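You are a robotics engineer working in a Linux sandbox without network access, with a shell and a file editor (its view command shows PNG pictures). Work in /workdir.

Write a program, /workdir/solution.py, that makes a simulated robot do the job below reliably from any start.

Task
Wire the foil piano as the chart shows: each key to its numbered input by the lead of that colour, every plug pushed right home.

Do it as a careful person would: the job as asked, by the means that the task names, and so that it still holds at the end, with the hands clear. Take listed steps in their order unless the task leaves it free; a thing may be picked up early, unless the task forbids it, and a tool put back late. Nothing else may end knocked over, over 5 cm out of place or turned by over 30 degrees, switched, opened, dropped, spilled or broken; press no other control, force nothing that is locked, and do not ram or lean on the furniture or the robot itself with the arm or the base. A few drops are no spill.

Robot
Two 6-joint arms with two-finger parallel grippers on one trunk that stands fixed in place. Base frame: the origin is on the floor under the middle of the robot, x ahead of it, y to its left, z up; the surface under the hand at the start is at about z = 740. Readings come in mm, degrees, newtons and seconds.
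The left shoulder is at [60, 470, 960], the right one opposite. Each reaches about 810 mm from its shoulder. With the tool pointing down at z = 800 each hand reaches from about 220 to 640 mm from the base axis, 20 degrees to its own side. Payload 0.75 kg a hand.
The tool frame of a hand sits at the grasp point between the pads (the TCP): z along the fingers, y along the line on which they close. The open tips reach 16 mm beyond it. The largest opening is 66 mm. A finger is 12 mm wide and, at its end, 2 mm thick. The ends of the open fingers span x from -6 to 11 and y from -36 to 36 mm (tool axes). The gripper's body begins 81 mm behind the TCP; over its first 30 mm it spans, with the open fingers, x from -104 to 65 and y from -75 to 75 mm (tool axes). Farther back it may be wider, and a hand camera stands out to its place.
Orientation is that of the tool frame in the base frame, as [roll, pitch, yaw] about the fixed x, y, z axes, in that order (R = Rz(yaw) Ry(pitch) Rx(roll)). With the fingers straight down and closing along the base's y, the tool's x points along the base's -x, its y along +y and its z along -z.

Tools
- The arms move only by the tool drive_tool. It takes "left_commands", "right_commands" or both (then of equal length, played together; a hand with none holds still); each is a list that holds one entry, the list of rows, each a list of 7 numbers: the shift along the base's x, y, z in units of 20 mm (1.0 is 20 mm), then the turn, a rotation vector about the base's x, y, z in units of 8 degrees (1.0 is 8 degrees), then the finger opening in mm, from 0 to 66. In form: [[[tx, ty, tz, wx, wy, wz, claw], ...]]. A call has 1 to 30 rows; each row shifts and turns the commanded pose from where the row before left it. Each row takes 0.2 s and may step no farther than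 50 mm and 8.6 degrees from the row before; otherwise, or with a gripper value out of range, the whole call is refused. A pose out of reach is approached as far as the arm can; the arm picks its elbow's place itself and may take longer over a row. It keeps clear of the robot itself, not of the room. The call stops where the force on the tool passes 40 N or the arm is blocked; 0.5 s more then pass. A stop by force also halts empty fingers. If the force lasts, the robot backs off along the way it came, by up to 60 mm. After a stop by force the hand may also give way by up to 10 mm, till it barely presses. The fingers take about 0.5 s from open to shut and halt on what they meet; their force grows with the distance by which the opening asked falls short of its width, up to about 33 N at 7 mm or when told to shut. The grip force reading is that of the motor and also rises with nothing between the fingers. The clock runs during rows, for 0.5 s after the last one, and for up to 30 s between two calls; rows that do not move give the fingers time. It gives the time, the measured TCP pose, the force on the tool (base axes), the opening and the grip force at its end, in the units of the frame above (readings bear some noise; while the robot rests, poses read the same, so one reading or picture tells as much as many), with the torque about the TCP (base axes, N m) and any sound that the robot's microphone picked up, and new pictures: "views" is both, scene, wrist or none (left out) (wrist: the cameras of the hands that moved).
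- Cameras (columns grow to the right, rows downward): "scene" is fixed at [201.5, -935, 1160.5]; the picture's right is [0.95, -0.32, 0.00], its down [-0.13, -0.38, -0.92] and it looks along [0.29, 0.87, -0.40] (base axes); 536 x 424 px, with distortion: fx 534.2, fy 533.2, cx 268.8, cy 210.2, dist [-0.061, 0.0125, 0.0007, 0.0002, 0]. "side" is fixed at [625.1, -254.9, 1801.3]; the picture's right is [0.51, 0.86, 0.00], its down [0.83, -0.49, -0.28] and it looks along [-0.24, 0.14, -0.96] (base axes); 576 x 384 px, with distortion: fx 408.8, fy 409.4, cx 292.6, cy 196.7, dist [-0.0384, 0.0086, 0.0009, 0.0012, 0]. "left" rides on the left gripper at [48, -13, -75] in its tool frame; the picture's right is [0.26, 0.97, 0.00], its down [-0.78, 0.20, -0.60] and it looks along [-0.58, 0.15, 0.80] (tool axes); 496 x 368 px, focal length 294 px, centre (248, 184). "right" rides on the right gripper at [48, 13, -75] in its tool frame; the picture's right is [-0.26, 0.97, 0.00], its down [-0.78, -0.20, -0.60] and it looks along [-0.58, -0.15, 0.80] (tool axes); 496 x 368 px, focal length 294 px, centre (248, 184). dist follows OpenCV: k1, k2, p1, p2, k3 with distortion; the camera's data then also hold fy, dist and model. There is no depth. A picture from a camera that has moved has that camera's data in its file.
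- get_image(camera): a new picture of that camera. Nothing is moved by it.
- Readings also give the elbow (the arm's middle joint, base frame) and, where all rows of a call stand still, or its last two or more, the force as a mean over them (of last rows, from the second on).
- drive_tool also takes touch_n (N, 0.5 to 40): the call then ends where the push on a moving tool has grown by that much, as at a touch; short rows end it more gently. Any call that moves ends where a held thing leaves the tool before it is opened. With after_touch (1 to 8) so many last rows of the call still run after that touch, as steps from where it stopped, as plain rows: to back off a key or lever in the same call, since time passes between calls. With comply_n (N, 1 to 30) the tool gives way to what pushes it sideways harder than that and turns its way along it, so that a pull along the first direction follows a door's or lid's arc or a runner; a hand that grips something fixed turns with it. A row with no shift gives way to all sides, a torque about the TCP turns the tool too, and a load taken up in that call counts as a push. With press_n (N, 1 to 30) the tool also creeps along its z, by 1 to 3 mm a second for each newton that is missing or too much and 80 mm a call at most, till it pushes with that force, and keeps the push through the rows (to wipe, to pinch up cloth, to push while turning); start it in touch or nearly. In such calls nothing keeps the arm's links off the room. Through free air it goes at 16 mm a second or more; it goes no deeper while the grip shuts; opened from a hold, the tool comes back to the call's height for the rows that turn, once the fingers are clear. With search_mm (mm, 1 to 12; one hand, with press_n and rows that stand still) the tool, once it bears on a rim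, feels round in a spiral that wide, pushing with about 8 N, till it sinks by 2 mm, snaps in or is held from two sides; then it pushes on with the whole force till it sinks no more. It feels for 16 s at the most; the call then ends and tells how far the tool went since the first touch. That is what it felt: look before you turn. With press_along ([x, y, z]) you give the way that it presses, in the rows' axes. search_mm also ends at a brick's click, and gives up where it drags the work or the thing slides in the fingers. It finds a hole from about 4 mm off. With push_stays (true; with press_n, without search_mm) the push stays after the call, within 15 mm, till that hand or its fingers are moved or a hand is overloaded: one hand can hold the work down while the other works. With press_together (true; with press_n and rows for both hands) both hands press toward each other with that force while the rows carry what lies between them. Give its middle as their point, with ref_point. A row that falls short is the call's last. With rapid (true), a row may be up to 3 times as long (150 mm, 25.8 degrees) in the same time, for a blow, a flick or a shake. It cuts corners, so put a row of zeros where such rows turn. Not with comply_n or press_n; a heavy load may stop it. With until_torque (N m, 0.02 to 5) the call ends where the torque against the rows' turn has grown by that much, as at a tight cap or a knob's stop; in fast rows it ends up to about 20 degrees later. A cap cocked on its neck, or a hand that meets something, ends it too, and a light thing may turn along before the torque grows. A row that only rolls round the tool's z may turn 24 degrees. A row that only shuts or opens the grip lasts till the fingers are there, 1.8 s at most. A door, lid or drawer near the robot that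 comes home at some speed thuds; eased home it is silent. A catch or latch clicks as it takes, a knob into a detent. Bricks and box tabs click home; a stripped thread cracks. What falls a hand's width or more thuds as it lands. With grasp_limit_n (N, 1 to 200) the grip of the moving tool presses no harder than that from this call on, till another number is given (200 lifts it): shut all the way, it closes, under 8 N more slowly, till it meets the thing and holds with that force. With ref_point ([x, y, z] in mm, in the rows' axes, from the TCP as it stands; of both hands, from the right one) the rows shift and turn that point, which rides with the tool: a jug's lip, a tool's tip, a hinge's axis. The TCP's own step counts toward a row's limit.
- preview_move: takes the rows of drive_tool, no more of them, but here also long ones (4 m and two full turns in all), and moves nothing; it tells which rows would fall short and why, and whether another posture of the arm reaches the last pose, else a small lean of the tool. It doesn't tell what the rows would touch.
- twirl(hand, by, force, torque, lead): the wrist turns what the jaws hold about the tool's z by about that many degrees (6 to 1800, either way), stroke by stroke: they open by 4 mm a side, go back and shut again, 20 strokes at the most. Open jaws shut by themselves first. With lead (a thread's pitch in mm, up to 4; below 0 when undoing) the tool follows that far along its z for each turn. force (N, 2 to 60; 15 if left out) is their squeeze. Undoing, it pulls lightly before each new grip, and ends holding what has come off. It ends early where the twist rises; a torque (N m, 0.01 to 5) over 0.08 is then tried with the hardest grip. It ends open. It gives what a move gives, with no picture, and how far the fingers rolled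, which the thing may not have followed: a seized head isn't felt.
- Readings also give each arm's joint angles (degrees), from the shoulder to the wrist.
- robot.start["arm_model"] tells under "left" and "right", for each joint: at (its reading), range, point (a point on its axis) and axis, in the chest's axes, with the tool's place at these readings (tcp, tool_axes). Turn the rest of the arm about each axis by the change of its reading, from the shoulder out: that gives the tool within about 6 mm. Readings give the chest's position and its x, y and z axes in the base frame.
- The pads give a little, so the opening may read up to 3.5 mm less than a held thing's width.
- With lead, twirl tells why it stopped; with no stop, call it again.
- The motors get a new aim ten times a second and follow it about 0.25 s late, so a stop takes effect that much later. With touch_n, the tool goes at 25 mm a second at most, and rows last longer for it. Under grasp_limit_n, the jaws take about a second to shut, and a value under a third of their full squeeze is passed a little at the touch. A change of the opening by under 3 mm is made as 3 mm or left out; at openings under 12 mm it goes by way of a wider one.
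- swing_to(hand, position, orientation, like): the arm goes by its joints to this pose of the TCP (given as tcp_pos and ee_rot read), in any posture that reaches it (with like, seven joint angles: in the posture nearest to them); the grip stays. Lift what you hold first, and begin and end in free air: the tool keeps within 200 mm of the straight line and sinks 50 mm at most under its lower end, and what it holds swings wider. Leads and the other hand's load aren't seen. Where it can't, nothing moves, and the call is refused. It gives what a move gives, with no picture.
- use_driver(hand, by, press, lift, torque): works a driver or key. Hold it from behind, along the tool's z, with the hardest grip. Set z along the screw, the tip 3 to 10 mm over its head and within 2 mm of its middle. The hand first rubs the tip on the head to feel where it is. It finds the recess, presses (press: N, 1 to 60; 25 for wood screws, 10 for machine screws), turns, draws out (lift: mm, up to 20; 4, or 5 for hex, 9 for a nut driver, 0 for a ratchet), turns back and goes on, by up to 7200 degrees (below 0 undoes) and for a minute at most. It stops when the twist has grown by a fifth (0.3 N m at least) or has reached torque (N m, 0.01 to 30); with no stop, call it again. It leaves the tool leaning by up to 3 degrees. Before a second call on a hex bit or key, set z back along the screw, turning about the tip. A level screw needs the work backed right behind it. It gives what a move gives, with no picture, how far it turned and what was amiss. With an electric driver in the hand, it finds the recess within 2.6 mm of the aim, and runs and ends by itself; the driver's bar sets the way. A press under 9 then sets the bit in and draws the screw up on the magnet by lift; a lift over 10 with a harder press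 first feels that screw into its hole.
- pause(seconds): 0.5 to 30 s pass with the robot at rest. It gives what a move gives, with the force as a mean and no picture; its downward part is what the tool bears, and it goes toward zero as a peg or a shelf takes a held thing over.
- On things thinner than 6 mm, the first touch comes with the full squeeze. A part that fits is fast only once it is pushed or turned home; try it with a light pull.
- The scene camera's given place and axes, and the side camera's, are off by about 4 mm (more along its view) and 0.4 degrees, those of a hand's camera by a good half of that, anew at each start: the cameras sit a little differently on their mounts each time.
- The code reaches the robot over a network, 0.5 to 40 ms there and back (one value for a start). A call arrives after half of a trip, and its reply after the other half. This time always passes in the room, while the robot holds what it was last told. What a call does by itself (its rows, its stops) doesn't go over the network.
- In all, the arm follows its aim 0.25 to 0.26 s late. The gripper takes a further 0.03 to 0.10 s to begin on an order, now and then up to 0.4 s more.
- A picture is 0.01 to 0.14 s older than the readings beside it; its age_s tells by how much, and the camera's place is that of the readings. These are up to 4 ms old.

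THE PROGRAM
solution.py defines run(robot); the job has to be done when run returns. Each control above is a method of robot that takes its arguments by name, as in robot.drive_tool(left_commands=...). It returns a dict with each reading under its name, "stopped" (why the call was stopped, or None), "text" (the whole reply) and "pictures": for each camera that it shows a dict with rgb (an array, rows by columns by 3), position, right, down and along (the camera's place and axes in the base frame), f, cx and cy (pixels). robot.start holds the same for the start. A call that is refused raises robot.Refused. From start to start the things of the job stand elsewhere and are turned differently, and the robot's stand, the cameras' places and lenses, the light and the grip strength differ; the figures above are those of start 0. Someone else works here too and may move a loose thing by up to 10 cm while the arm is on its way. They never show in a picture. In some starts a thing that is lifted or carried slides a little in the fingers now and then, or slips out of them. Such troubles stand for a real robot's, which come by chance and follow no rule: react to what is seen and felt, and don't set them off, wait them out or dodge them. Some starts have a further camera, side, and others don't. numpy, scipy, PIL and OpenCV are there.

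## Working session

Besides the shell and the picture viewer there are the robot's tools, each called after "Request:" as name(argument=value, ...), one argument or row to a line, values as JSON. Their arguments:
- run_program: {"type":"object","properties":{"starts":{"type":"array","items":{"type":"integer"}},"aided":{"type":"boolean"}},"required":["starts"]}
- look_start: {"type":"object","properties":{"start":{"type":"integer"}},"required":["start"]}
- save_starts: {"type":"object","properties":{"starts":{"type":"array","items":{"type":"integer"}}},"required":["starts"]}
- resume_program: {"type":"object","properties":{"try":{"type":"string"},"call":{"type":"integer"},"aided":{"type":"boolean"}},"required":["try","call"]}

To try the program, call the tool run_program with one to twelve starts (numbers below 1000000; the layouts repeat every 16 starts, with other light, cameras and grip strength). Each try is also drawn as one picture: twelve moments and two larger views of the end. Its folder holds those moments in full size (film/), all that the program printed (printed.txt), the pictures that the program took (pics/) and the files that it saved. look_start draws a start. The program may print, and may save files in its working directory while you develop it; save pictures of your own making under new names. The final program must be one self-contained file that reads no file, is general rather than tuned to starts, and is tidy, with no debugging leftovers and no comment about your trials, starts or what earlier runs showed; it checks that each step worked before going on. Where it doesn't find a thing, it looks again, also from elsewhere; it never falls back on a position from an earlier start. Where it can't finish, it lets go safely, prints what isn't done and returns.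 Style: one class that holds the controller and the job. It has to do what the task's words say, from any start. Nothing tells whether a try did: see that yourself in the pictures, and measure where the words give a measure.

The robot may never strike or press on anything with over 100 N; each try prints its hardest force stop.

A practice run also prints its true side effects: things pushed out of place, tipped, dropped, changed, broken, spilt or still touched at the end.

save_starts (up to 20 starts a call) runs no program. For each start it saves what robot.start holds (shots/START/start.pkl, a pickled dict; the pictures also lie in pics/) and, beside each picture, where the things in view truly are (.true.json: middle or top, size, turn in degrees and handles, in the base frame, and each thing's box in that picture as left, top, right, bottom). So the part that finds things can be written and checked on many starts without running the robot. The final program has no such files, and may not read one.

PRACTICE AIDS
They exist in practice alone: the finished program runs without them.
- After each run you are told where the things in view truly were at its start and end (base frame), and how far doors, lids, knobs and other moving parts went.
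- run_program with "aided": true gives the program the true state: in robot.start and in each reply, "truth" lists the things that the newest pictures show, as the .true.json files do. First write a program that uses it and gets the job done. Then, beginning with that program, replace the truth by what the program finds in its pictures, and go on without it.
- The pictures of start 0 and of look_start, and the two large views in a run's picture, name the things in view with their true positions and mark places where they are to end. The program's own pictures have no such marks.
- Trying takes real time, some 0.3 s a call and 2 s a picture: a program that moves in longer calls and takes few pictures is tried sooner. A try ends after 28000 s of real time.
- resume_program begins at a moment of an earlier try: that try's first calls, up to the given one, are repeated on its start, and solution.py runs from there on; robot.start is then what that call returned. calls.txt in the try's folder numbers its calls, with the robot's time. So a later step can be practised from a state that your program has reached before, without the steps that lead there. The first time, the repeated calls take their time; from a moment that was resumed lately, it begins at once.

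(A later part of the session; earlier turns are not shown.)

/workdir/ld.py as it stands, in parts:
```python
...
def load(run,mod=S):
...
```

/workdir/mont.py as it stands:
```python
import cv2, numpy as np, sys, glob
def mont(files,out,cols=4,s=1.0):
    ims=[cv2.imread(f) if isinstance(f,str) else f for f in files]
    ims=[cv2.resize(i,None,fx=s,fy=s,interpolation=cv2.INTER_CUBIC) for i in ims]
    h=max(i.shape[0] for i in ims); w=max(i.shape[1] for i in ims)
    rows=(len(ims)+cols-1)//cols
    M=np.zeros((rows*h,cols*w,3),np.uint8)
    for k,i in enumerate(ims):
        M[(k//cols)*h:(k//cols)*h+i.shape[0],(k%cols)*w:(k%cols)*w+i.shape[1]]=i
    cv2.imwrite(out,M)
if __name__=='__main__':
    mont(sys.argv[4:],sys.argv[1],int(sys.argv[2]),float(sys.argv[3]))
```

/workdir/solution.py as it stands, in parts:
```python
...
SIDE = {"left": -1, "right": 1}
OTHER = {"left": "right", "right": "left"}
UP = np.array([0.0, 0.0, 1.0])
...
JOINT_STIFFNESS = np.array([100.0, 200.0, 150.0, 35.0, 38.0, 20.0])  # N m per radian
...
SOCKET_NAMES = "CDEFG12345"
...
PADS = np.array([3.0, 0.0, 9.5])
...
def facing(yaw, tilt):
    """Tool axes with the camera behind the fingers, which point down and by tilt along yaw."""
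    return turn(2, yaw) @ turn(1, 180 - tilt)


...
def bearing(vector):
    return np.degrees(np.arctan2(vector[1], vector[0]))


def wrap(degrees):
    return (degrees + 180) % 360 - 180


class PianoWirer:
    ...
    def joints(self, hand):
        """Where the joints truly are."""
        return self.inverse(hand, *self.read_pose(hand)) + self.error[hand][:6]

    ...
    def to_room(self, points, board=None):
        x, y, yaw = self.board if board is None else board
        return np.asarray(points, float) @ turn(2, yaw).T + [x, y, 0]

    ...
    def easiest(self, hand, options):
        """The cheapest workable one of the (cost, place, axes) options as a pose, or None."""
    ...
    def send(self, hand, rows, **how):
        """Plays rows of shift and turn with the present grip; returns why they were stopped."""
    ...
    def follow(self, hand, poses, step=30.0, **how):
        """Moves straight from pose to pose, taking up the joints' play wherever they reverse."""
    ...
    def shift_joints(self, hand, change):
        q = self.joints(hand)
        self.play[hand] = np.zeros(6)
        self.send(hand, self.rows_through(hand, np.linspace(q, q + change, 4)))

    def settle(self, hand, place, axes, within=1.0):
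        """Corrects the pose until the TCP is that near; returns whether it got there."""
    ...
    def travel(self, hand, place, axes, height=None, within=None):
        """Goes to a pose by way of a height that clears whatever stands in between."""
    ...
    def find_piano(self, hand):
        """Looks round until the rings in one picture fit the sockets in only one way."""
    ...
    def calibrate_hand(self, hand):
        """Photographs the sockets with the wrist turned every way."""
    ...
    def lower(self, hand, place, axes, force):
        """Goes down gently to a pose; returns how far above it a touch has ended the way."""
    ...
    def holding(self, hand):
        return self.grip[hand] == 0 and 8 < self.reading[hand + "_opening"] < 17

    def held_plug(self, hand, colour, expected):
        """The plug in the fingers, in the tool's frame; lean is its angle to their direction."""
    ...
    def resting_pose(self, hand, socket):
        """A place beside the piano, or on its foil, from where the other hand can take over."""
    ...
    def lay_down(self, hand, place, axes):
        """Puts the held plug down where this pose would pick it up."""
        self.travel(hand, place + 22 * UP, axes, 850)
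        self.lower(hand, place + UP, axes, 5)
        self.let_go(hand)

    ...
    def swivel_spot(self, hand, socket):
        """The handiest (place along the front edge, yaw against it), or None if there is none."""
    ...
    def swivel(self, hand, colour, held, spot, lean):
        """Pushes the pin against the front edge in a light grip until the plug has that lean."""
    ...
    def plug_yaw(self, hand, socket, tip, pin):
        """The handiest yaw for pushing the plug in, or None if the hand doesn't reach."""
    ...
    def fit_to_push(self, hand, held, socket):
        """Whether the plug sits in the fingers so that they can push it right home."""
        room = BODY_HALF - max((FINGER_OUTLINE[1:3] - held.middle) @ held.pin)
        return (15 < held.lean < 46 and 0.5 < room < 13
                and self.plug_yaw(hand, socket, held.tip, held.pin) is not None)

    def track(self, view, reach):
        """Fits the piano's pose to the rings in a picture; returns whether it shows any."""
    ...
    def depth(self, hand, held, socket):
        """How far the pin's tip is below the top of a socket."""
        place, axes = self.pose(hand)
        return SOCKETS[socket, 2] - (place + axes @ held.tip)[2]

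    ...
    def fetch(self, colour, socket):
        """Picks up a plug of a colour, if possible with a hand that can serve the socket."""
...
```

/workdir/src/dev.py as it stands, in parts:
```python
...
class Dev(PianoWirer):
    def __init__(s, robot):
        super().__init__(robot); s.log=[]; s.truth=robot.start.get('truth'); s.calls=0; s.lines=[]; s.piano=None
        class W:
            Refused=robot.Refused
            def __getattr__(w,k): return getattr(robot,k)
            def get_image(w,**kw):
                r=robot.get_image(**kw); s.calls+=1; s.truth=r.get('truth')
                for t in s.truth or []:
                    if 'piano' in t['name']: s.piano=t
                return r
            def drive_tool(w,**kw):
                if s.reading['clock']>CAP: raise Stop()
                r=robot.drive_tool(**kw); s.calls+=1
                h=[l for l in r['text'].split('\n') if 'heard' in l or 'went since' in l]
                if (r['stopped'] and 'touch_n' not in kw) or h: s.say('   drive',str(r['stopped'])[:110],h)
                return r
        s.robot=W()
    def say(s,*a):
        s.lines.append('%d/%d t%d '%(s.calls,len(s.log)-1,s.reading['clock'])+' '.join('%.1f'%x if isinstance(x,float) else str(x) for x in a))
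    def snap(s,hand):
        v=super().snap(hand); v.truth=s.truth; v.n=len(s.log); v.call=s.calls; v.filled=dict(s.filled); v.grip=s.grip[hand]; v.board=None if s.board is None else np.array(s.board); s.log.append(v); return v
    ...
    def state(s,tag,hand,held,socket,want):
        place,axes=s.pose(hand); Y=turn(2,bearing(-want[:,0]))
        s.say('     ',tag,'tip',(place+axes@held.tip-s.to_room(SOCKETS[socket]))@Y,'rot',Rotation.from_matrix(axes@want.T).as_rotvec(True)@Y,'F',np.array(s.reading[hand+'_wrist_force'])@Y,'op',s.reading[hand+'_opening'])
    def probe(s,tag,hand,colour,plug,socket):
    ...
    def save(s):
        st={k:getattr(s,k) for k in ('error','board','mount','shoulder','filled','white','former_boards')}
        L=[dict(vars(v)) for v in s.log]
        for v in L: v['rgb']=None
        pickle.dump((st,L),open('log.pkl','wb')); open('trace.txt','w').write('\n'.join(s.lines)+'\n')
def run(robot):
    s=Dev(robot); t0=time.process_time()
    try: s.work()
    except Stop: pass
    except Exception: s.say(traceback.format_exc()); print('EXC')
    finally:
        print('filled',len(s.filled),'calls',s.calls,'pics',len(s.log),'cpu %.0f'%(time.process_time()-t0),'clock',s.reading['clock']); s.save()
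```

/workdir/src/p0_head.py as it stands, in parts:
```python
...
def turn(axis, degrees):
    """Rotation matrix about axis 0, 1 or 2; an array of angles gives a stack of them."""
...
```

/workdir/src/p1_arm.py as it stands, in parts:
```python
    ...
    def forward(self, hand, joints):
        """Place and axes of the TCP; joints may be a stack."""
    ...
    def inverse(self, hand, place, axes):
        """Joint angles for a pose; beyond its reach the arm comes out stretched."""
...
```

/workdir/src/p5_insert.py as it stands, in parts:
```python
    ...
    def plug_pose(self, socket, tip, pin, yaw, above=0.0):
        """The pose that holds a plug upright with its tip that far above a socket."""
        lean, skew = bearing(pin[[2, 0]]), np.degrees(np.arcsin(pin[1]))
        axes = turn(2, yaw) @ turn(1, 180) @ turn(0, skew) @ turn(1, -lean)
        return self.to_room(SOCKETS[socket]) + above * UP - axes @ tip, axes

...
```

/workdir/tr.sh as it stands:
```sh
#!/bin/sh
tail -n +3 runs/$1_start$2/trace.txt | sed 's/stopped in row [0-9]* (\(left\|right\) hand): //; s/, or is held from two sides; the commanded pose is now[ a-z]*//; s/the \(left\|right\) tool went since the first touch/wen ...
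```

View /workdir/runs/015_start5/film.png

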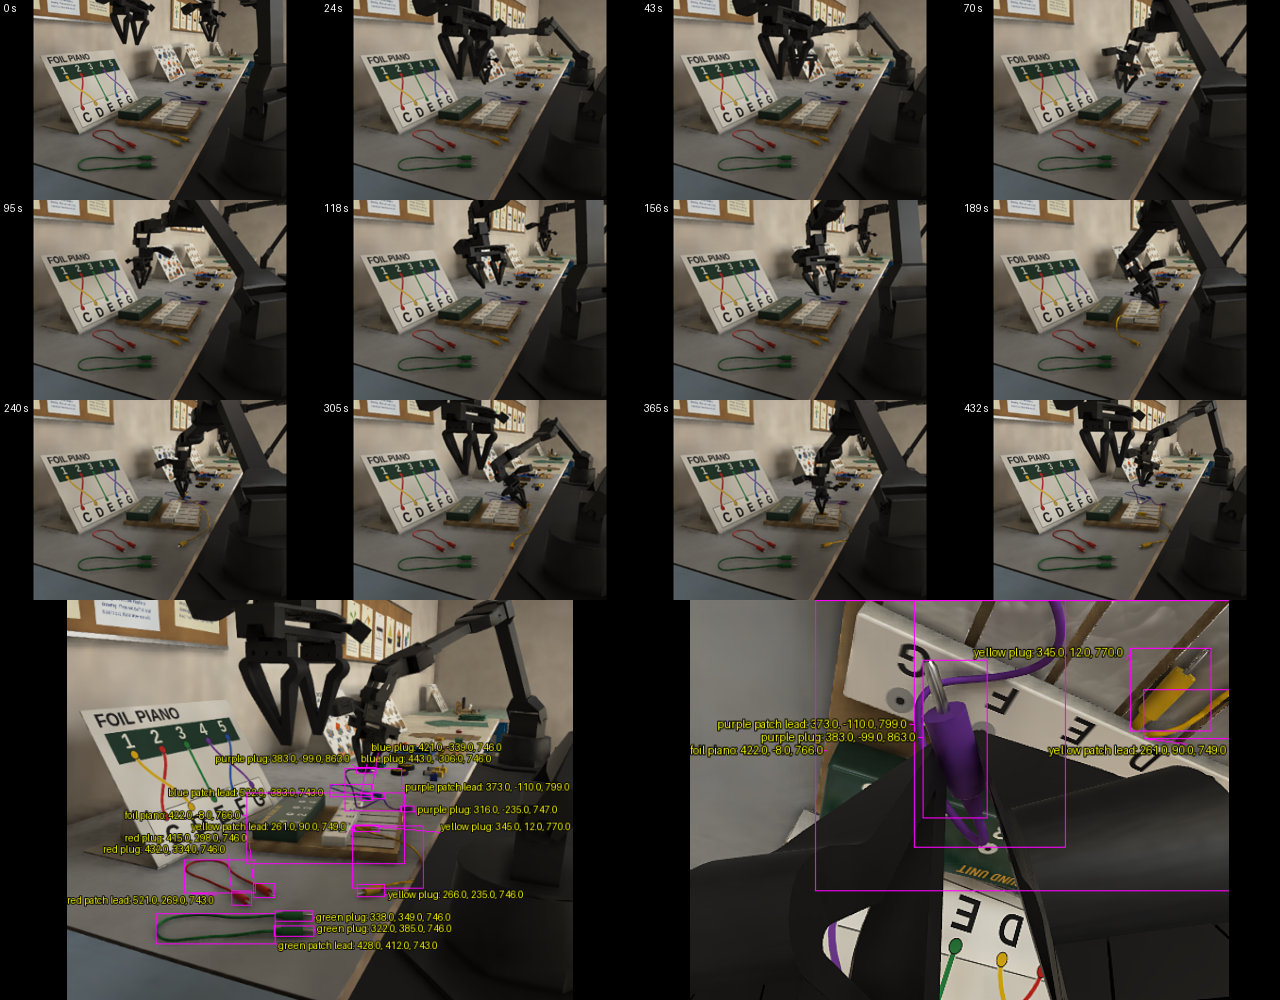

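```bash
cd /workdir; cat > /tmp/c.py <<'EOF'
from ld import *
w,V=load('015_start3')
for hand,sock,yaw in (('right',4,5),('right',8,5),('left',1,0),('left',5,0),('right',4,40),('right',4,-30),('right',4,90)):
  for lean in (30,20):
    pin=S.turn(1,lean)@S.UP; tip=S.PADS+27*pin
    place,axes=w.plug_pose(sock,tip,pin,yaw)
    q=w.inverse(hand,place,axes)
    P,R=w.forward(hand,q+np.eye(7,6,-1)*0.01); T=P+R@tip
    J=(T[1:]-T[0]).T/np.radians(0.01)/1000
    Y=S.turn(2,yaw); J=Y.T@J
    C=J@np.diag(1/S.JOINT_STIFFNESS)@J.T*1000
    print(hand,sock,yaw,lean,'q',q,'C z col',np.round(C[:,2],2),'K z col',np.round(np.linalg.inv(C)[:,2],2),'Kxx,yy',np.round(np.diag(np.linalg.inv(C))[:2],2))
EOF
sed -i 's/^from ld/import sys; sys.path.insert(0,"\/workdir")\nfrom ld/' /tmp/c.py; python /tmp/c.py; grep -ho "grasp_force[^,]*" -r runs/015_start*/printed.txt | head
```

```text
right 4 5 30 q [ 49.   25.3 110.7 -45.4  29.2  81.4] C z col [1.  0.9 1.7] K z col [-0.8 -0.4  1.3] Kxx,yy [1.1 0.4]
right 4 5 20 q [ 45.8  26.7 104.2 -22.4  35.8  57.5] C z col [1.1 0.9 1.7] K z col [-0.6 -0.3  1.2] Kxx,yy [0.8 0.4]
right 8 5 30 q [ 45.5  38.7  82.5 -30.8  39.4  61.3] C z col [1.3 1.  2.5] K z col [-0.6 -0.3  0.8] Kxx,yy [0.8 0.4]
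right 8 5 20 q [ 43.1  41.9  73.1 -16.   50.2  46.8] C z col [1.3 0.8 2.4] K z col [-0.4 -0.2  0.7] Kxx,yy [0.7 0.4]
left 1 0 30 q [ 63.2  50.2  62.5 -32.1  57.1  78.5] C z col [ 1.  -1.1  2.7] K z col [-0.3  0.3  0.6] Kxx,yy [0.5 0.5]
left 1 0 20 q [ 60.1  52.7  54.6 -19.3  63.7  67.4] C z col [ 1.  -1.1  2.6] K z col [-0.3  0.3  0.6] Kxx,yy [0.4 0.5]
left 5 0 30 q [ 52.2  49.1  62.4 -29.7  53.   67.1] C z col [ 1.2 -1.   2.8] K z col [-0.4  0.3  0.6] Kxx,yy [0.6 0.5]
left 5 0 20 q [ 49.6  53.1  51.5 -17.   63.1  55.6] C z col [ 1.1 -0.9  2.7] K z col [-0.3  0.3  0.6] Kxx,yy [0.5 0.4]
right 4 40 30 q [ 40.4  22.2 116.4  -0.9  11.4   1.2] C z col [1.9 0.  2. ] K z col [-1.1 -0.   1.6] Kxx,yy [1.2 0.4]
right 4 40 20 q [ 40.3  24.7 107.9  -0.2  27.5   0.5] C z col [1.6 0.  1.8] K z col [-0.8 -0.   1.3] Kxx,yy [0.8 0.4]
right 4 -30 30 q [ 52.7  32.8  96.4 -38.2  53.4 106.7] C z col [0.5 1.  1.6] K z col [-0.3 -0.4  0.9] Kxx,yy [0.5 0.5]
right 4 -30 20 q [ 48.5  31.9  94.5 -25.1  52.2  93.8] C z col [0.5 1.1 1.6] K z col [-0.2 -0.4  1. ] Kxx,yy [0.4 0.5]
right 4 90 30 q [ 29.4  28.  105.6  43.6  39.2 -93.4] C z col [ 0.8 -1.   1.7] K z col [-0.6  0.4  1.1] Kxx,yy [0.8 0.5]
right 4 90 20 q [ 33.3  28.6 100.8  25.2  42.2 -74.3] C z col [ 0.8 -1.   1.6] K z col [-0.4  0.4  1.1] Kxx,yy [0.6 0.5]
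```

```bash
cd /workdir; python - <<'EOF'
p='src/dev.py'; s=open(p).read()
s=s.replace("s.piano=None\n","s.piano=None; s.raw=[]\n",1)
s=s.replace("""                h=[l for l in r['text']""","""                h_='left' if 'left_commands' in kw else 'right'
                s.raw.append((s.calls,h_,kw,{k[len(h_)+1:]:v for k,v in r.items() if k.startswith(h_+'_')},r['stopped'],getattr(s,'tag',None)))
                h=[l for l in r['text']""")
s=s.replace("pickle.dump((st,L),open('log.pkl','wb'));","pickle.dump((st,L),open('log.pkl','wb')); pickle.dump(s.raw,open('raw.pkl','wb'));")
s=s.replace("def run(robot):\n    s=Dev(robot)","def run(robot):\n    s=globals().get('Exp',Dev)(robot)")
open(p,'w').write(s)
EOF
cat > src/x_push.py <<'EOF'

CAP=400
class Exp(Dev):
    def force(s,hand):
        return np.array(s.reading.get(hand+'_mean force') or s.reading[hand+'_wrist_force'])
    def press(s,hand,held,socket,axes,tip,base,gain,tag,forces=(8,13,16,18,20,22)):
        start,sent=s.joints(hand),np.zeros(6); Y=turn(2,bearing(-axes[:,0])); s.tag=tag
        for force in forces:
            q=s.joints(hand)
            places,turned=s.forward(hand,q+np.eye(7,6,-1)*0.01); tips=places+turned@tip
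            J=(tips[1:]-tips[0])/np.radians(10)
            miss=(base+force*UP-s.force(hand))*[gain,gain,1]
            ahead=wrap(s.inverse(hand,tips[0]-axes@tip,axes)-q)-np.degrees(J@miss/JOINT_STIFFNESS)
            s.shift_joints(hand,ahead); sent+=ahead
            snapped='snap' in s.reading['text']
            s.state('push%d'%force,hand,held,socket,axes); s.lines[-1]+=' net %s'%((s.force(hand)-base)@Y)
            s.snap(hand); s.probe('at',hand,s.colour,held,socket); s.lines[-2]+=' | '+s.lines[-1].split('true-sock')[1].split('|')[0]+' tilt '+s.lines.pop().split()[-1]
            if snapped or s.depth(hand,held,socket)>17: break
        s.tag=None
        for _ in range(2):
            q=s.joints(hand)
            places,turned=s.forward(hand,q+np.eye(7,6,-1)*0.01); tips=places+turned@tip
            J=(tips[1:]-tips[0])/np.radians(10)
            s.shift_joints(hand,wrap(s.inverse(hand,tips[0]-axes@tip,axes)-q)-np.degrees(J@(-s.force(hand))/JOINT_STIFFNESS)*0.8)
            s.state('eased',hand,held,socket,axes)
        return snapped
    def trial(s,hand,colour,held,socket,gain):
        s.say('--- trial',hand,SOCKET_NAMES[socket],'gain',gain)
        yaw=s.plug_yaw(hand,socket,held.tip,held.pin)
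        if yaw is None: return held
        s.travel(hand,*s.plug_pose(socket,held.tip,held.pin,yaw,18),850)
        held=s.held_plug(hand,colour,held.lean); s.probe('hover',hand,colour,held,socket)
        if held is None or not s.fit_to_push(hand,held,socket): return None
        s.track(held.view,10)
        place,axes=s.plug_pose(socket,held.tip,held.pin,yaw)
        s.follow(hand,[(place+11*UP,axes)]); s.settle(hand,place+8*UP,axes,0.7)
        s.follow(hand,[(place+3*UP,axes)],3); base=s.force(hand); s.state('base',hand,held,socket,axes)
        s.lower(hand,place-12*UP,axes,4); s.state('lowered',hand,held,socket,axes)
        snapped=False
        if s.depth(hand,held,socket)<3.5:
            s.send(hand,np.zeros((10,6)),press_n=5,search_mm=5,press_along=[0,0,-1]); s.play[hand]=np.zeros(6)
            snapped='snap' in s.reading['text']
            s.state('searched',hand,held,socket,axes)
        s.snap(hand); s.probe('at',hand,colour,held,socket)
        if not snapped and s.depth(hand,held,socket)>3.5: snapped=s.press(hand,held,socket,axes,held.tip,base,gain,'push')
        s.say('RESULT',gain,snapped)
        for _ in range(4):
            place,_=s.pose(hand)
            s.follow(hand,[(place+min(12,10+s.depth(hand,held,socket))*UP,axes)],4)
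            if s.depth(hand,held,socket)<-3: break
        s.follow(hand,[(s.pose(hand)[0]+20*UP,axes)],8)
        return held
    def work(s):
        hand='left' if s.robot.start['truth'] and [t for t in s.robot.start['truth'] if 'piano' in t['name']][0]['centre'][1]>-10 else 'right'
        s.colour=colour={'left':'yellow','right':'purple'}[hand]
        s.find_piano(hand); s.calibrate_hand(hand); s.say('x'); s.say('x')
        t=[t for t in s.robot.start['truth'] if t['name']==colour+' plug'][0]
        s.lying[colour]=SimpleNamespace(middle=np.array(t['centre'],float))
        socks=[0,1,6,2,5,7,1,0,6] if hand=='left' else [4,3,8,2,9,7,3,4,8]
        held=None; n=0
        while True:
            if held is None:
                if s.holding(hand):
                    pose=s.resting_pose(OTHER[hand],socks[0]); s.lay_down(hand,*s.easiest(hand,[(abs(y),s.to_room([-80,y*-SIDE[hand],746])-facing(s.board[2],0)@PADS,facing(s.board[2],0)) for y in (200,220,240)])); s.lying[colour].middle=s.pose(hand)[0]*[1,1,0]+746*UP
                h,held=s.fetch(colour,socks[0]); hand=h
                if held: held=s.swivel(hand,colour,held,s.swivel_spot(hand,socks[0]),30)
                if held is None: continue
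            held=s.trial(hand,colour,held,socks[n%9],(0.8,0.8,0.0)[n%3]); n+=1
EOF
cat src/p[0-9]_*.py src/dev.py src/x_push.py > solution.py; python -c "import solution"
```

```text
(no output)
```

Request:
run_program(
  starts=[3,6,11,14,9,7],
  aided=true,
)

```text
start 3: the program ran to its end; ended at 401 s after 252 calls; force stops 0; side effects: pn purple lead a is still touched; pn purple lead is still touched; picture: runs/016_start3/film.png
truly, at the start (base frame, mm): red patch lead middle [434.0, 255.0, 743.0]; red plug middle [326.0, 276.0, 746.0], turned 89.0 degrees; red plug middle [325.0, 236.0, 746.0], turned 89.0 degrees; yellow patch lead middle [431.0, 129.0, 743.0]; yellow plug middle [341.0, 192.0, 746.0], turned 65.0 degrees; yellow plug middle [324.0, 156.0, 746.0], turned 65.0 degrees; green patch lead middle [524.0, 373.0, 743.0]; green plug middle [415.0, 360.0, 746.0], turned 107.0 degrees; green plug middle [427.0, 322.0, 746.0], turned 107.0 degrees; blue patch lead middle [430.0, -310.0, 743.0]; blue plug middle [323.0, -332.0, 746.0], turned 115.0 degrees; blue plug middle [336.0, -370.0, 746.0], turned 111.0 degrees; purple patch lead middle [450.0, -233.0, 743.0]; purple plug middle [331.0, -242.0, 746.0], turned 104.0 degrees; purple plug middle [360.0, -272.0, 746.0], turned 99.0 degrees; foil piano middle [423.0, -64.0, 767.0], turned -85.0 degrees
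truly, at the end (base frame, mm): red patch lead middle [434.0, 255.0, 743.0]; red plug middle [326.0, 276.0, 746.0], turned 89.0 degrees; red plug middle [325.0, 236.0, 746.0], turned 89.0 degrees; yellow patch lead middle [431.0, 129.0, 743.0]; yellow plug middle [341.0, 192.0, 746.0], turned 65.0 degrees; yellow plug middle [324.0, 156.0, 746.0], turned 65.0 degrees; green patch lead middle [524.0, 373.0, 743.0]; green plug middle [415.0, 360.0, 746.0], turned 107.0 degrees; green plug middle [427.0, 322.0, 746.0], turned 107.0 degrees; blue patch lead middle [430.0, -311.0, 743.0]; blue plug middle [323.0, -332.0, 746.0], turned 115.0 degrees; blue plug middle [336.0, -370.0, 746.0], turned 111.0 degrees; purple patch lead middle [431.0, -197.0, 802.0]; purple plug middle [406.0, -173.0, 834.0], turned 50.0 degrees; purple plug middle [343.0, -285.0, 746.0], turned -58.0 degrees; foil piano middle [413.0, -73.0, 766.0], turned -87.0 degrees
filled 0 calls 252 pics 67 cpu 13 clock 400.9

start 6: the program ran to its end; ended at 401 s after 248 calls; force stops 0; side effects: pn yellow lead b is still touched; picture: runs/016_start6/film.png
truly, at the start (base frame, mm): red patch lead middle [555.0, 400.0, 743.0]; red plug middle [450.0, 366.0, 746.0], turned 118.0 degrees; red plug middle [469.0, 331.0, 746.0], turned 118.0 degrees; yellow patch lead middle [398.0, 278.0, 743.0]; yellow plug middle [290.0, 260.0, 746.0], turned 110.0 degrees; yellow plug middle [303.0, 222.0, 746.0], turned 110.0 degrees; green patch lead middle [417.0, 393.0, 743.0]; green plug middle [322.0, 448.0, 746.0], turned 70.0 degrees; green plug middle [308.0, 411.0, 746.0], turned 70.0 degrees; blue patch lead middle [531.0, -312.0, 743.0]; blue plug middle [427.0, -274.0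, 746.0], turned 80.0 degrees; blue plug middle [421.0, -313.0, 746.0], turned 80.0 degrees; purple patch lead middle [487.0, -194.0, 743.0]; purple plug middle [378.0, -179.0, 746.0], turned 93.0 degrees; purple plug middle [380.0, -219.0, 746.0], turned 93.0 degrees; foil piano middle [405.0, 43.0, 766.0], turned -92.0 degrees
truly, at the end (base frame, mm): red patch lead middle [555.0, 400.0, 743.0]; red plug middle [450.0, 366.0, 746.0], turned 118.0 degrees; red plug middle [469.0, 331.0, 746.0], turned 118.0 degrees; yellow patch lead middle [402.0, 179.0, 806.0]; yellow plug middle [340.0, 253.0, 748.0], turned -133.0 degrees; yellow plug middle [368.0, 166.0, 816.0], turned 100.0 degrees; green patch lead middle [417.0, 393.0, 743.0]; green plug middle [322.0, 448.0, 746.0], turned 70.0 degrees; green plug middle [308.0, 411.0, 746.0], turned 70.0 degrees; blue patch lead middle [531.0, -312.0, 743.0]; blue plug middle [427.0, -274.0, 746.0], turned 80.0 degrees; blue plug middle [421.0, -313.0, 746.0], turned 80.0 degrees; purple patch lead middle [487.0, -194.0, 743.0]; purple plug middle [378.0, -179.0, 746.0], turned 93.0 degrees; purple plug middle [380.0, -219.0, 746.0], turned 93.0 degrees; foil piano middle [383.0, 66.0, 766.0], turned -88.0 degrees
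filled 0 calls 248 pics 61 cpu 11 clock 400.6

start 11: the program ran to its end; ended at 400 s after 256 calls; force stops 0; side effects: pn purple lead b is still touched; picture: runs/016_start11/film.png
truly, at the start (base frame, mm): red patch lead middle [497.0, 197.0, 743.0]; red plug middle [413.0, 267.0, 746.0], turned 61.0 degrees; red plug middle [393.0, 232.0, 746.0], turned 60.0 degrees; yellow patch lead middle [446.0, 124.0, 743.0]; yellow plug middle [343.0, 163.0, 746.0], turned 79.0 degrees; yellow plug middle [336.0, 124.0, 746.0], turned 79.0 degrees; green patch lead middle [392.0, 259.0, 743.0]; green plug middle [313.0, 335.0, 746.0], turned 57.0 degrees; green plug middle [291.0, 301.0, 746.0], turned 57.0 degrees; blue patch lead middle [385.0, -415.0, 743.0]; blue plug middle [277.0, -392.0, 746.0], turned 88.0 degrees; blue plug middle [276.0, -432.0, 746.0], turned 88.0 degrees; purple patch lead middle [397.0, -231.0, 743.0]; purple plug middle [292.0, -262.0, 746.0], turned 117.0 degrees; purple plug middle [310.0, -297.0, 746.0], turned 117.0 degrees; foil piano middle [396.0, -80.0, 767.0], turned -93.0 degrees
truly, at the end (base frame, mm): red patch lead middle [497.0, 197.0, 743.0]; red plug middle [413.0, 267.0, 746.0], turned 61.0 degrees; red plug middle [393.0, 232.0, 746.0], turned 60.0 degrees; yellow patch lead middle [446.0, 124.0, 743.0]; yellow plug middle [343.0, 163.0, 746.0], turned 79.0 degrees; yellow plug middle [336.0, 124.0, 746.0], turned 79.0 degrees; green patch lead middle [392.0, 259.0, 743.0]; green plug middle [313.0, 335.0, 746.0], turned 57.0 degrees; green plug middle [291.0, 301.0, 746.0], turned 57.0 degrees; blue patch lead middle [385.0, -415.0, 743.0]; blue plug middle [277.0, -392.0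, 746.0], turned 88.0 degrees; blue plug middle [276.0, -432.0, 746.0], turned 88.0 degrees; purple patch lead middle [379.0, -184.0, 777.0]; purple plug middle [278.0, -264.0, 746.0], turned 137.0 degrees; purple plug middle [456.0, -140.0, 830.0], turned -83.0 degrees; foil piano middle [383.0, -67.0, 767.0], turned -99.0 degrees
filled 0 calls 256 pics 61 cpu 12 clock 400.4

start 14: the program ran to its end; ended at 401 s after 237 calls; force stops 0; side effects: pn purple lead a is still touched; pn purple lead is still touched; picture: runs/016_start14/film.png
truly, at the start (base frame, mm): red patch lead middle [532.0, 252.0, 743.0]; red plug middle [427.0, 284.0, 746.0], turned 83.0 degrees; red plug middle [422.0, 244.0, 746.0], turned 83.0 degrees; yellow patch lead middle [399.0, 209.0, 743.0]; yellow plug middle [294.0, 244.0, 746.0], turned 85.0 degrees; yellow plug middle [290.0, 204.0, 746.0], turned 85.0 degrees; green patch lead middle [399.0, 335.0, 743.0]; green plug middle [313.0, 401.0, 746.0], turned 60.0 degrees; green plug middle [293.0, 366.0, 746.0], turned 60.0 degrees; blue patch lead middle [574.0, -352.0, 743.0]; blue plug middle [469.0, -319.0, 746.0], turned 83.0 degrees; blue plug middle [464.0, -359.0, 746.0], turned 83.0 degrees; purple patch lead middle [410.0, -199.0, 743.0]; purple plug middle [301.0, -184.0, 746.0], turned 93.0 degrees; purple plug middle [303.0, -224.0, 746.0], turned 93.0 degrees; foil piano middle [408.0, -18.0, 766.0], turned -89.0 degrees
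truly, at the end (base frame, mm): red patch lead middle [532.0, 252.0, 743.0]; red plug middle [427.0, 284.0, 746.0], turned 83.0 degrees; red plug middle [422.0, 244.0, 746.0], turned 83.0 degrees; yellow patch lead middle [399.0, 209.0, 743.0]; yellow plug middle [294.0, 244.0, 746.0], turned 85.0 degrees; yellow plug middle [290.0, 204.0, 746.0], turned 85.0 degrees; green patch lead middle [399.0, 335.0, 743.0]; green plug middle [313.0, 401.0, 746.0], turned 60.0 degrees; green plug middle [293.0, 366.0, 746.0], turned 60.0 degrees; blue patch lead middle [574.0, -352.0, 743.0]; blue plug middle [469.0, -319.0, 746.0], turned 83.0 degrees; blue plug middle [464.0, -359.0, 746.0], turned 83.0 degrees; purple patch lead middle [405.0, -121.0, 788.0]; purple plug middle [385.0, -79.0, 792.0], turned 78.0 degrees; purple plug middle [349.0, -217.0, 748.0], turned -56.0 degrees; foil piano middle [397.0, -29.0, 766.0], turned -91.0 degrees
filled 0 calls 237 pics 58 cpu 10 clock 401.2

start 9: the program ran to its end; ended at 400 s after 279 calls; force stops 0; side effects: pn yellow lead a is still touched; pn yellow lead is still touched; picture: runs/016_start9/film.png
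truly, at the start (base frame, mm): red patch lead middle [594.0, 245.0, 743.0]; red plug middle [512.0, 318.0, 746.0], turned 59.0 degrees; red plug middle [491.0, 284.0, 746.0], turned 59.0 degrees; yellow patch lead middle [484.0, 228.0, 743.0]; yellow plug middle [373.0, 245.0, 746.0], turned 101.0 degrees; yellow plug middle [381.0, 206.0, 746.0], turned 101.0 degrees; green patch lead middle [518.0, 440.0, 743.0]; green plug middle [412.0, 411.0, 746.0], turned 116.0 degrees; green plug middle [429.0, 375.0, 746.0], turned 116.0 degrees; blue patch lead middle [525.0, -240.0, 743.0]; blue plug middle [424.0, -283.0, 746.0], turned 123.0 degrees; blue plug middle [445.0, -316.0, 746.0], turned 123.0 degrees; purple patch lead middle [436.0, -237.0, 743.0]; purple plug middle [330.0, -207.0, 746.0], turned 84.0 degrees; purple plug middle [326.0, -247.0, 746.0], turned 84.0 degrees; foil piano middle [452.0, 4.0, 766.0], turned -85.0 degrees
truly, at the end (base frame, mm): red patch lead middle [594.0, 245.0, 743.0]; red plug middle [512.0, 318.0, 746.0], turned 59.0 degrees; red plug middle [491.0, 284.0, 746.0], turned 59.0 degrees; yellow patch lead middle [439.0, 174.0, 770.0]; yellow plug middle [413.0, 119.0, 799.0], turned 91.0 degrees; yellow plug middle [355.0, 197.0, 746.0], turned 73.0 degrees; green patch lead middle [518.0, 440.0, 743.0]; green plug middle [412.0, 411.0, 746.0], turned 116.0 degrees; green plug middle [429.0, 375.0, 746.0], turned 116.0 degrees; blue patch lead middle [525.0, -240.0, 743.0]; blue plug middle [424.0, -283.0, 746.0], turned 123.0 degrees; blue plug middle [445.0, -316.0, 746.0], turned 123.0 degrees; purple patch lead middle [436.0, -237.0, 743.0]; purple plug middle [330.0, -207.0, 746.0], turned 84.0 degrees; purple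 plug middle [326.0, -247.0, 746.0], turned 84.0 degrees; foil piano middle [435.0, 20.0, 766.0], turned -84.0 degrees
filled 0 calls 279 pics 68 cpu 12 clock 400.4

start 7: the program ran to its end; ended at 401 s after 262 calls; force stops 0; side effects: pn purple lead a is still touched; pn purple lead is still touched; picture: runs/016_start7/film.png
truly, at the start (base frame, mm): red patch lead middle [520.0, 241.0, 743.0]; red plug middle [412.0, 266.0, 746.0], turned 88.0 degrees; red plug middle [411.0, 226.0, 746.0], turned 88.0 degrees; yellow patch lead middle [441.0, 161.0, 743.0]; yellow plug middle [331.0, 162.0, 746.0], turned 100.0 degrees; yellow plug middle [338.0, 123.0, 746.0], turned 100.0 degrees; green patch lead middle [467.0, 396.0, 743.0]; green plug middle [359.0, 381.0, 746.0], turned 108.0 degrees; green plug middle [371.0, 343.0, 746.0], turned 108.0 degrees; blue patch lead middle [515.0, -485.0, 743.0]; blue plug middle [440.0, -405.0, 746.0], turned 54.0 degrees; blue plug middle [416.0, -437.0, 746.0], turned 54.0 degrees; purple patch lead middle [449.0, -281.0, 743.0]; purple plug middle [339.0, -278.0, 746.0], turned 99.0 degrees; purple plug middle [346.0, -318.0, 746.0], turned 99.0 degrees; foil piano middle [421.0, -53.0, 766.0], turned -86.0 degrees
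truly, at the end (base frame, mm): red patch lead middle [520.0, 241.0, 743.0]; red plug middle [412.0, 266.0, 746.0], turned 88.0 degrees; red plug middle [411.0, 226.0, 746.0], turned 88.0 degrees; yellow patch lead middle [441.0, 161.0, 743.0]; yellow plug middle [331.0, 162.0, 746.0], turned 100.0 degrees; yellow plug middle [338.0, 123.0, 746.0], turned 100.0 degrees; green patch lead middle [467.0, 396.0, 743.0]; green plug middle [359.0, 381.0, 746.0], turned 108.0 degrees; green plug middle [371.0, 343.0, 746.0], turned 108.0 degrees; blue patch lead middle [515.0, -485.0, 743.0]; blue plug middle [440.0, -405.0, 746.0], turned 54.0 degrees; blue plug middle [416.0, -437.0, 746.0], turned 54.0 degrees; purple patch lead middle [372.0, -206.0, 798.0]; purple plug middle [407.0, -162.0, 797.0], turned 46.0 degrees; purple plug middle [319.0, -227.0, 746.0], turned -138.0 degrees; foil piano middle [413.0, -62.0, 766.0], turned -87.0 degrees
filled 0 calls 262 pics 65 cpu 12 clock 400.7
```

```bash
cd /workdir; for s in 3 6 7 9 11 14; do echo $s $(grep RESULT runs/016_start$s/trace.txt | awk '{print $4,$5}' | tr '\n' ';'); done; ./tr.sh 016 3 | sed 's/ op 1[01]\.[0-9]//' | grep -v "examined\|swivel end\|track\|hover" | head -75
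```

```text
3 0.8 True;0.8 False;0.0 False;0.8 True;0.8 True;0.0 False;
6 0.8 True;0.8 True;0.0 True;0.8 True;0.8 True;0.0 True;0.8 True;0.8 False;
7 0.8 True;0.8 False;0.0 False;0.8 True;0.8 True;0.0 False;
9 0.8 True;0.8 True;0.0 False;0.8 True;0.8 False;0.0 True;0.8 True;0.8 True;0.0 False;
11 0.8 False;0.0 False;0.8 False;0.8 False;0.8 False;0.8 False;0.0 False;
14 0.8 True;0.8 True;0.0 True;0.8 True;0.8 False;0.0 True;0.8 True;
51/16 t98 --- trial right G gain 0.8
59/17 t115 base tip [-1.8 -1.6 1.4] rot [-0.1 0.6 -0. ] F [-2.1 -2.2 -0.1]
61/17 t118 lowered tip [0.6 -0.8 -1.9] rot [-0.1 -0.3 -0.6] F [0.3 0.1 0.1]
62/17 t118 drive None ['went: [-0.7, -1.0, -5.8]']
62/17 t135 searched tip [0.5 -0.2 -10.3] rot [0.9 -1. 0.7] F [1.4 2.7 8.2]
64/18 t137 push8 tip [0.4 -0.3 -10.3] rot [0.2 -0.1 -0.2] F [-0. 1.8 11.9] net [2.1 2.1 11.4] | [0.2 -0.3 15.8] tilt 0
66/19 t139 push13 tip [0.4 -0.2 -10.8] rot [0. 0.1 -0.2] F [-3.3 -1.8 14.5] net [-0.7 -0.3 14.1] | [0.3 0.7 15.8] tilt 0
66/19 t139 push13 tip [0.4 -0.2 -10.8] rot [0. 0.1 -0.2] F [-3.3 -1.8 14.5] net [-0.7 -0.3 14.1]
68/20 t140 push16 tip [0.4 -0.4 -14.7] rot [-0.1 0.2 0. ] F [2. 0.7 10. ] net [4.7 3.6 8.5] | [1.3 0.6 11.8] tilt 0
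68/20 t140 push16 tip [0.4 -0.4 -14.7] rot [-0.1 0.2 0. ] F [2. 0.7 10. ] net [4.7 3.6 8.5]
70/21 t142 eased tip [0.5 -0.2 -14.7] rot [-0.2 0.1 0.2] F [-4.1 -3.2 2.2]
71/21 t144 eased tip [0.5 -0.3 -14.7] rot [-0.2 -0.2 0.4] F [1.2 1.9 2. ]
71/21 t144 RESULT 0.8 True
73/21 t145 drive None ['heard: pop']
74/21 t149 --- trial right F gain 0.8
80/22 t157 base tip [0.3 1.8 5.4] rot [0.2 -0.1 0.3] F [0.3 0. 0.9]
82/22 t159 lowered tip [0.2 0.5 -1.5] rot [0.1 0. -0.6] F [-1.3 -0.5 0.6]
83/22 t159 drive None ['went: [-1.3, -0.9, -5.4]']
83/22 t177 searched tip [0.7 -0.4 -10. ] rot [0.5 -1.3 -0.4] F [4.1 -0.6 7.2]
85/23 t179 push8 tip [0.3 -0.6 -10.3] rot [-0.3 0.2 -0.1] F [5.2 1.7 12.2] net [4.6 0.8 10.1] | [1.3 -0.5 15.8] tilt 2
87/24 t180 push13 tip [0.4 -0.5 -10.8] rot [-0.3 0.2 0.1] F [-0.2 -0.9 14.1] net [-0.4 -1. 13.5] | [1.3 -0.5 15.8] tilt 2
89/25 t182 push16 tip [0.7 -0.7 -12.3] rot [-0.2 -0.2 0.5] F [2.9 1.3 16.3] net [2.8 1.6 15.9] | [1.3 -0.5 13.8] tilt 2
91/26 t184 push18 tip [0.7 -0.5 -12.5] rot [0.2 0.1 0.1] F [-1. -0.8 17.2] net [-0.7 -0.9 16.3] | [1.3 -0.5 13.8] tilt 2
93/27 t186 push20 tip [0.5 -0.5 -13.1] rot [0.1 -0.1 0. ] F [1.3 2.2 22. ] net [1.1 1.6 19.3] | [1.3 -0.5 12.8] tilt 2
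95/28 t187 push22 tip [0.4 -0.5 -13.2] rot [0.1 0.1 -0.2] F [0.6 1.3 21.6] net [0.4 -0.2 21.2] | [1.3 -0.5 12.8] tilt 2
95/28 t187 push22 tip [0.4 -0.5 -13.2] rot [0.1 0.1 -0.2] F [0.6 1.3 21.6] net [0.4 -0.2 21.2]
97/29 t189 eased tip [0.3 -0.3 -13.2] rot [-0. -0. 0.1] F [-2.4 -0.6 3.1]
98/29 t191 eased tip [0.3 -0.3 -13. ] rot [-0. -0. 0.2] F [1.1 0.5 -0.5]
98/29 t191 RESULT 0.8 False
101/29 t196 --- trial right 4 gain 0.0
111/30 t210 base tip [0.7 -0.4 5.1] rot [0. -0.2 -0.1] F [-1.5 -1. 0.7]
113/30 t213 lowered tip [0.7 -0.4 -5.5] rot [0.1 -0.3 -0.2] F [-0.3 -0.9 1.6]
115/31 t215 push8 tip [0.2 -0.8 -6.1] rot [0.4 0.1 -0.3] F [6.1 4.3 6.7] net [7.4 6.4 5.7] | [1.5 0.8 21. ] tilt 2
117/32 t216 push13 tip [-1.1 -0.9 -8.8] rot [0.1 0.4 -0.2] F [7.8 5.8 12.5] net [8.6 7.2 11.6] | [0.5 0.8 18. ] tilt 6
119/33 t218 push16 tip [-1.1 -1. -9. ] rot [-0. 0.2 0. ] F [7.1 6. 19.5] net [8.7 7.9 19.2] | [0.5 0.8 18. ] tilt 6
121/34 t220 push18 tip [-1.2 -1. -8.9] rot [-0.1 0.1 0.1] F [6.8 5.4 18. ] net [8.5 7.7 16.8] | [0.5 0.8 18. ] tilt 6
123/35 t222 push20 tip [-1.3 -0.8 -10. ] rot [-0.1 -0.1 0.2] F [9.6 7. 22.3] net [10.3 8.9 20.7] | [0.5 0.8 18. ] tilt 6
125/36 t223 push22 tip [-1.5 -0.9 -10.3] rot [-0.1 -0.1 0.1] F [9.1 8.6 21.2] net [10.3 8.9 20.7] | [0.5 0.8 18. ] tilt 6
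125/36 t223 push22 tip [-1.5 -0.9 -10.3] rot [-0.1 -0.1 0.1] F [9.1 8.6 21.2] net [10.3 8.9 20.7]
127/37 t225 eased tip [-0.5 -0.2 -10.6] rot [0.5 -0.4 0.5] F [-1.3 -1.4 -0.4]
128/37 t227 eased tip [-0.5 -0.4 -9.2] rot [0.4 -0.3 0.3] F [1.6 1. -3.8]
128/37 t227 RESULT 0.0 False
131/37 t232 --- trial right E gain 0.8
141/38 t245 base tip [0.1 -0.2 3.8] rot [0.2 -0.1 0.2] F [1.3 0.6 1.8]
143/38 t248 lowered tip [0.3 -0.3 -5.5] rot [-0.1 -0. 0.1] F [0.1 1. 1.1]
145/39 t249 push8 tip [0.2 -0.6 -5.7] rot [-0.1 0.1 -0. ] F [4.9 3.3 7. ] net [4.7 3.6 4.8] | [1. 0.6 20.8] tilt 3
147/40 t251 push13 tip [0.1 -0.5 -9.6] rot [0.5 0.2 -0.1] F [2.1 1.9 10.5] net [2.3 0.7 9.4] | [1. 0.6 16.8] tilt 2
149/41 t253 push16 tip [0.7 -0.6 -11.1] rot [0.4 0.2 0.1] F [1.1 2.8 18.8] net [1.3 2.1 16.2] | [1. 0.6 15.8] tilt 3
151/42 t255 push18 tip [0.7 -0.6 -11.5] rot [0.2 0.2 0. ] F [-0.2 -1.2 18.8] net [-0.5 -1.3 18.1] | [1. 0.6 15.8] tilt 3
153/43 t256 push20 tip [0.6 -0.7 -11.6] rot [-0.1 -0. 0.1] F [-0.4 1.1 21.6] net [-0.2 -0.3 20.4] | [1. 0.6 15.8] tilt 3
153/43 t256 push20 tip [0.6 -0.7 -11.6] rot [-0.1 -0. 0.1] F [-0.4 1.1 21.6] net [-0.2 -0.3 20.4]
155/44 t258 push22 tip [0.4 -0.7 -16. ] rot [-0.3 -0. 0.2] F [2.9 5.5 20.5] net [3.4 4. 19.2] | [2. 0.6 11.8] tilt 2
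155/44 t258 push22 tip [0.4 -0.7 -16. ] rot [-0.3 -0. 0.2] F [2.9 5.5 20.5] net [3.4 4. 19.2]
157/45 t260 eased tip [0.6 -0.3 -16. ] rot [-0.2 -0.3 0.3] F [-1.5 -0.9 0.8]
158/45 t262 eased tip [0.5 -0.4 -15.8] rot [-0. -0.1 0.1] F [2.7 1. -4. ]
158/45 t262 RESULT 0.8 True
160/45 t263 drive None ['heard: pop']
161/45 t267 --- trial right 5 gain 0.8
170/46 t279 base tip [2.6 0.9 5. ] rot [0.1 -0.7 0.2] F [0.9 -0.5 1.5]
173/46 t283 lowered tip [0.4 -0.1 -5.8] rot [0.1 0.1 0. ] F [-0.6 -0.8 3.2]
175/47 t285 push8 tip [0.2 -0.3 -5.9] rot [0. 0. -0.1] F [3.2 3.1 7. ] net [2.8 2.5 5.6] | [0.2 0.3 21. ] tilt 2
177/48 t287 push13 tip [0. -0.3 -9.5] rot [0.1 0.1 0. ] F [4.4 1.8 11. ] net [3.8 1.9 10.7] | [0.2 0.3 17. ] tilt 2
179/49 t289 push16 tip [0.4 -0.3 -10.8] rot [0.1 0.1 0.2] F [-0.2 -0.8 17.4] net [-0.2 -0.8 16.6] | [0.2 0.3 16. ] tilt 2
181/50 t290 push18 tip [0.5 -0.4 -11.1] rot [0.2 0. -0.2] F [1.8 0.8 19.6] net [0.4 1. 18.6] | [0.2 0.3 16. ] tilt 3
183/51 t292 push20 tip [0.5 -0.3 -11.2] rot [0.2 0. -0.2] F [0.8 -1.3 20.5] net [-0.6 -1.4 19.2] | [0.2 0.3 16. ] tilt 2
183/51 t292 push20 tip [0.5 -0.3 -11.2] rot [0.2 0. -0.2] F [0.8 -1.3 20.5] net [-0.6 -1.4 19.2]
185/52 t294 push22 tip [0.1 -0.9 -15.4] rot [-0.4 0.2 0.2] F [5.4 3.3 17.3] net [5.3 3.5 17.5] | [0.2 0.3 12. ] tilt 3
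185/52 t294 push22 tip [0.1 -0.9 -15.4] rot [-0.4 0.2 0.2] F [5.4 3.3 17.3] net [5.3 3.5 17.5]
187/53 t295 eased tip [0.6 0. -15.6] rot [-0.1 -0.2 0.5] F [-2.9 -2.6 3.3]
188/53 t297 eased tip [0.4 -0.1 -15.5] rot [-0.1 -0.2 0.2] F [2.7 1.5 -4.6]
188/53 t297 RESULT 0.8 True
190/53 t299 drive None ['heard: pop']
191/53 t302 --- trial right 3 gain 0.0
201/54 t316 base tip [0.1 -1.4 4.9] rot [-0. 0. -0.2] F [-1.1 0.7 0.9]
203/54 t319 lowered tip [0.3 -0.4 -6.5] rot [0.1 -0.2 -0.2] F [1. 0.3 -2.7]
```

```bash
cd /workdir; cat > t16.py <<'EOF'
from ld import *
from scipy.spatial.transform import Rotation as Ro
D=[]
for s in (3,6,7,9,11,14):
    w,V=load('016_start%d'%s); raw=pickle.load(open('runs/016_start%d/raw.pkl'%s,'rb'))
    P=None
    for call,h,kw,r,stopped,tag in raw:
        p=np.array(r['tcp_pos']); R=Ro.from_euler('xyz',r['ee_rot'],degrees=True).as_matrix()
        if stopped or 'press_n' in kw: P,RR=p,R; prev=None
        elif P is not None:
            for row in kw[h+'_commands'][0]:
                P=P+np.array(row[:3])*20; RR=Ro.from_rotvec(np.array(row[3:6])*8,True).as_matrix()@RR
        if P is None: continue
        q=w.inverse(h,p,R); qc=w.inverse(h,P,RR)
        pp,rr=w.forward(h,q+np.eye(7,6,-1)*0.01)
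        Jv=(pp[1:]-pp[0])/np.radians(10); Jw=Ro.from_matrix(rr[1:]@rr[0].T).as_rotvec()/np.radians(.01)
        F=np.array(r.get('mean force') or r['wrist_force']); tau=-(Jv@F+Jw@np.array(r['moment']))
        cur=(np.radians(S.wrap(qc-q)),tau,F,np.array(r['moment']),q)
        if tag=='push' and prev is not None: D.append((s,h,cur[0]-prev[0],cur[1]-prev[1],cur,prev))
        prev=cur
X=np.array([d[2] for d in D]); Y=np.array([d[3] for d in D]); print(len(D))
for i in range(6):
    k=X[:,i]@Y[:,i]/(X[:,i]@X[:,i]); print(i,'K',round(k,1),'rms',Y[:,i].std().round(2),'res',(Y[:,i]-k*X[:,i]).std().round(2), [round(float(np.linalg.lstsq(X[m,i:i+1],Y[m,i],rcond=None)[0][0])) for m in [np.array([d[0]==s for d in D]) for s in (3,6,7,9,11,14)]])
np.set_printoptions(precision=2)
for d in D[:14]: print(np.degrees(d[4][0]),d[4][1],d[4][2],d[4][3])
EOF
python t16.py
```

```text
182
0 K 80.1 rms 0.42 res 0.36 [68, 68, 161, 76, 49, 129]
1 K 192.2 rms 2.04 res 1.26 [196, 185, 186, 195, 271, 173]
2 K 222.4 rms 1.59 res 0.94 [234, 221, 217, 214, 191, 256]
3 K 37.4 rms 0.35 res 0.25 [31, 33, 23, 52, 44, 37]
4 K 70.6 rms 0.69 res 0.41 [77, 62, 76, 74, 63, 72]
5 K 1.8 rms 0.05 res 0.05 [4, 2, 2, -2, 1, 2]
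[ 0.06  0.36 -0.28  0.12 -0.31 -0.24] [-0.16  5.74  3.48  0.55  0.46  0.02] [ 0.05  0.37 12.03] [ 0.04 -0.08  0.04]
[ 0.14  0.33 -0.39 -0.05 -1.08 -0.31] [-0.03  6.23  2.58  0.35 -0.24 -0.01] [-2.69 -2.09 14.67] [-0.01  0.13 -0.02]
[ 0.25  0.06 -0.01  0.19 -0.54 -0.36] [ 0.14  4.84  3.8   0.57  0.81 -0.04] [2.67 1.88 9.09] [ 0.05 -0.09 -0.02]
[-0.37  0.35  0.61 -0.18 -0.07  0.19] [ 1.06  6.13  4.85  0.78  1.04 -0.09] [ 4.64  1.75 10.92] [ 0.08 -0.05 -0.07]
[-0.87  0.36  0.78 -0.66 -1.09  0.51] [0.35 6.9  3.79 0.62 0.3  0.01] [ 0.03 -0.94 14.3 ] [-0.05  0.01 -0.01]
[-1.04  0.65  0.97  0.02 -0.2   0.44] [0.13 8.7  6.03 0.86 1.12 0.03] [ 2.7   2.26 16.72] [-0.07  0.04  0.01]
[-0.99  0.83  0.71 -0.3  -0.54  0.71] [0.14 8.23 4.49 0.75 0.38 0.1 ] [-0.3  -0.84 17.18] [-0.13  0.02  0.05]
[-1.08  1.49  0.97  0.17  0.34  0.43] [-0.33 10.29  6.6   0.8   1.19 -0.01] [ 1.06  1.94 20.19] [0.03 0.04 0.01]
[-0.87  1.81  0.98  0.19  0.01  0.43] [ 0.16 11.01  6.55  0.98  0.95  0.05] [ 0.7   0.03 22.06] [ 0.05 -0.04  0.07]
[ 0.11  1.47  0.6   0.46  0.95 -0.18] [-0.01  4.8   4.75  0.65  1.81 -0.05] [6.05 4.87 6.41] [ 0.08 -0.14 -0.02]
[ 0.15  2.67  1.19  0.67  1.56 -0.15] [ 0.01  8.53  7.33  0.93  2.53 -0.11] [ 7.26  5.75 12.33] [ 0.29 -0.21  0.01]
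[0.22 3.48 1.73 0.79 1.63 0.17] [-0.16 12.84  9.91  1.31  2.89 -0.14] [ 7.42  6.38 19.99] [ 0.22 -0.21 -0.05]
[0.22 3.11 1.88 0.55 1.28 0.45] [-0.2  11.42  9.02  1.18  2.74 -0.1 ] [ 7.22  6.24 17.54] [ 0.23 -0.17 -0.01]
[0.14 3.67 2.07 1.11 1.58 0.36] [-0.12 13.73 10.79  1.55  3.1  -0.03] [ 8.94  7.41 21.46] [ 0.07 -0.09  0.  ]
```

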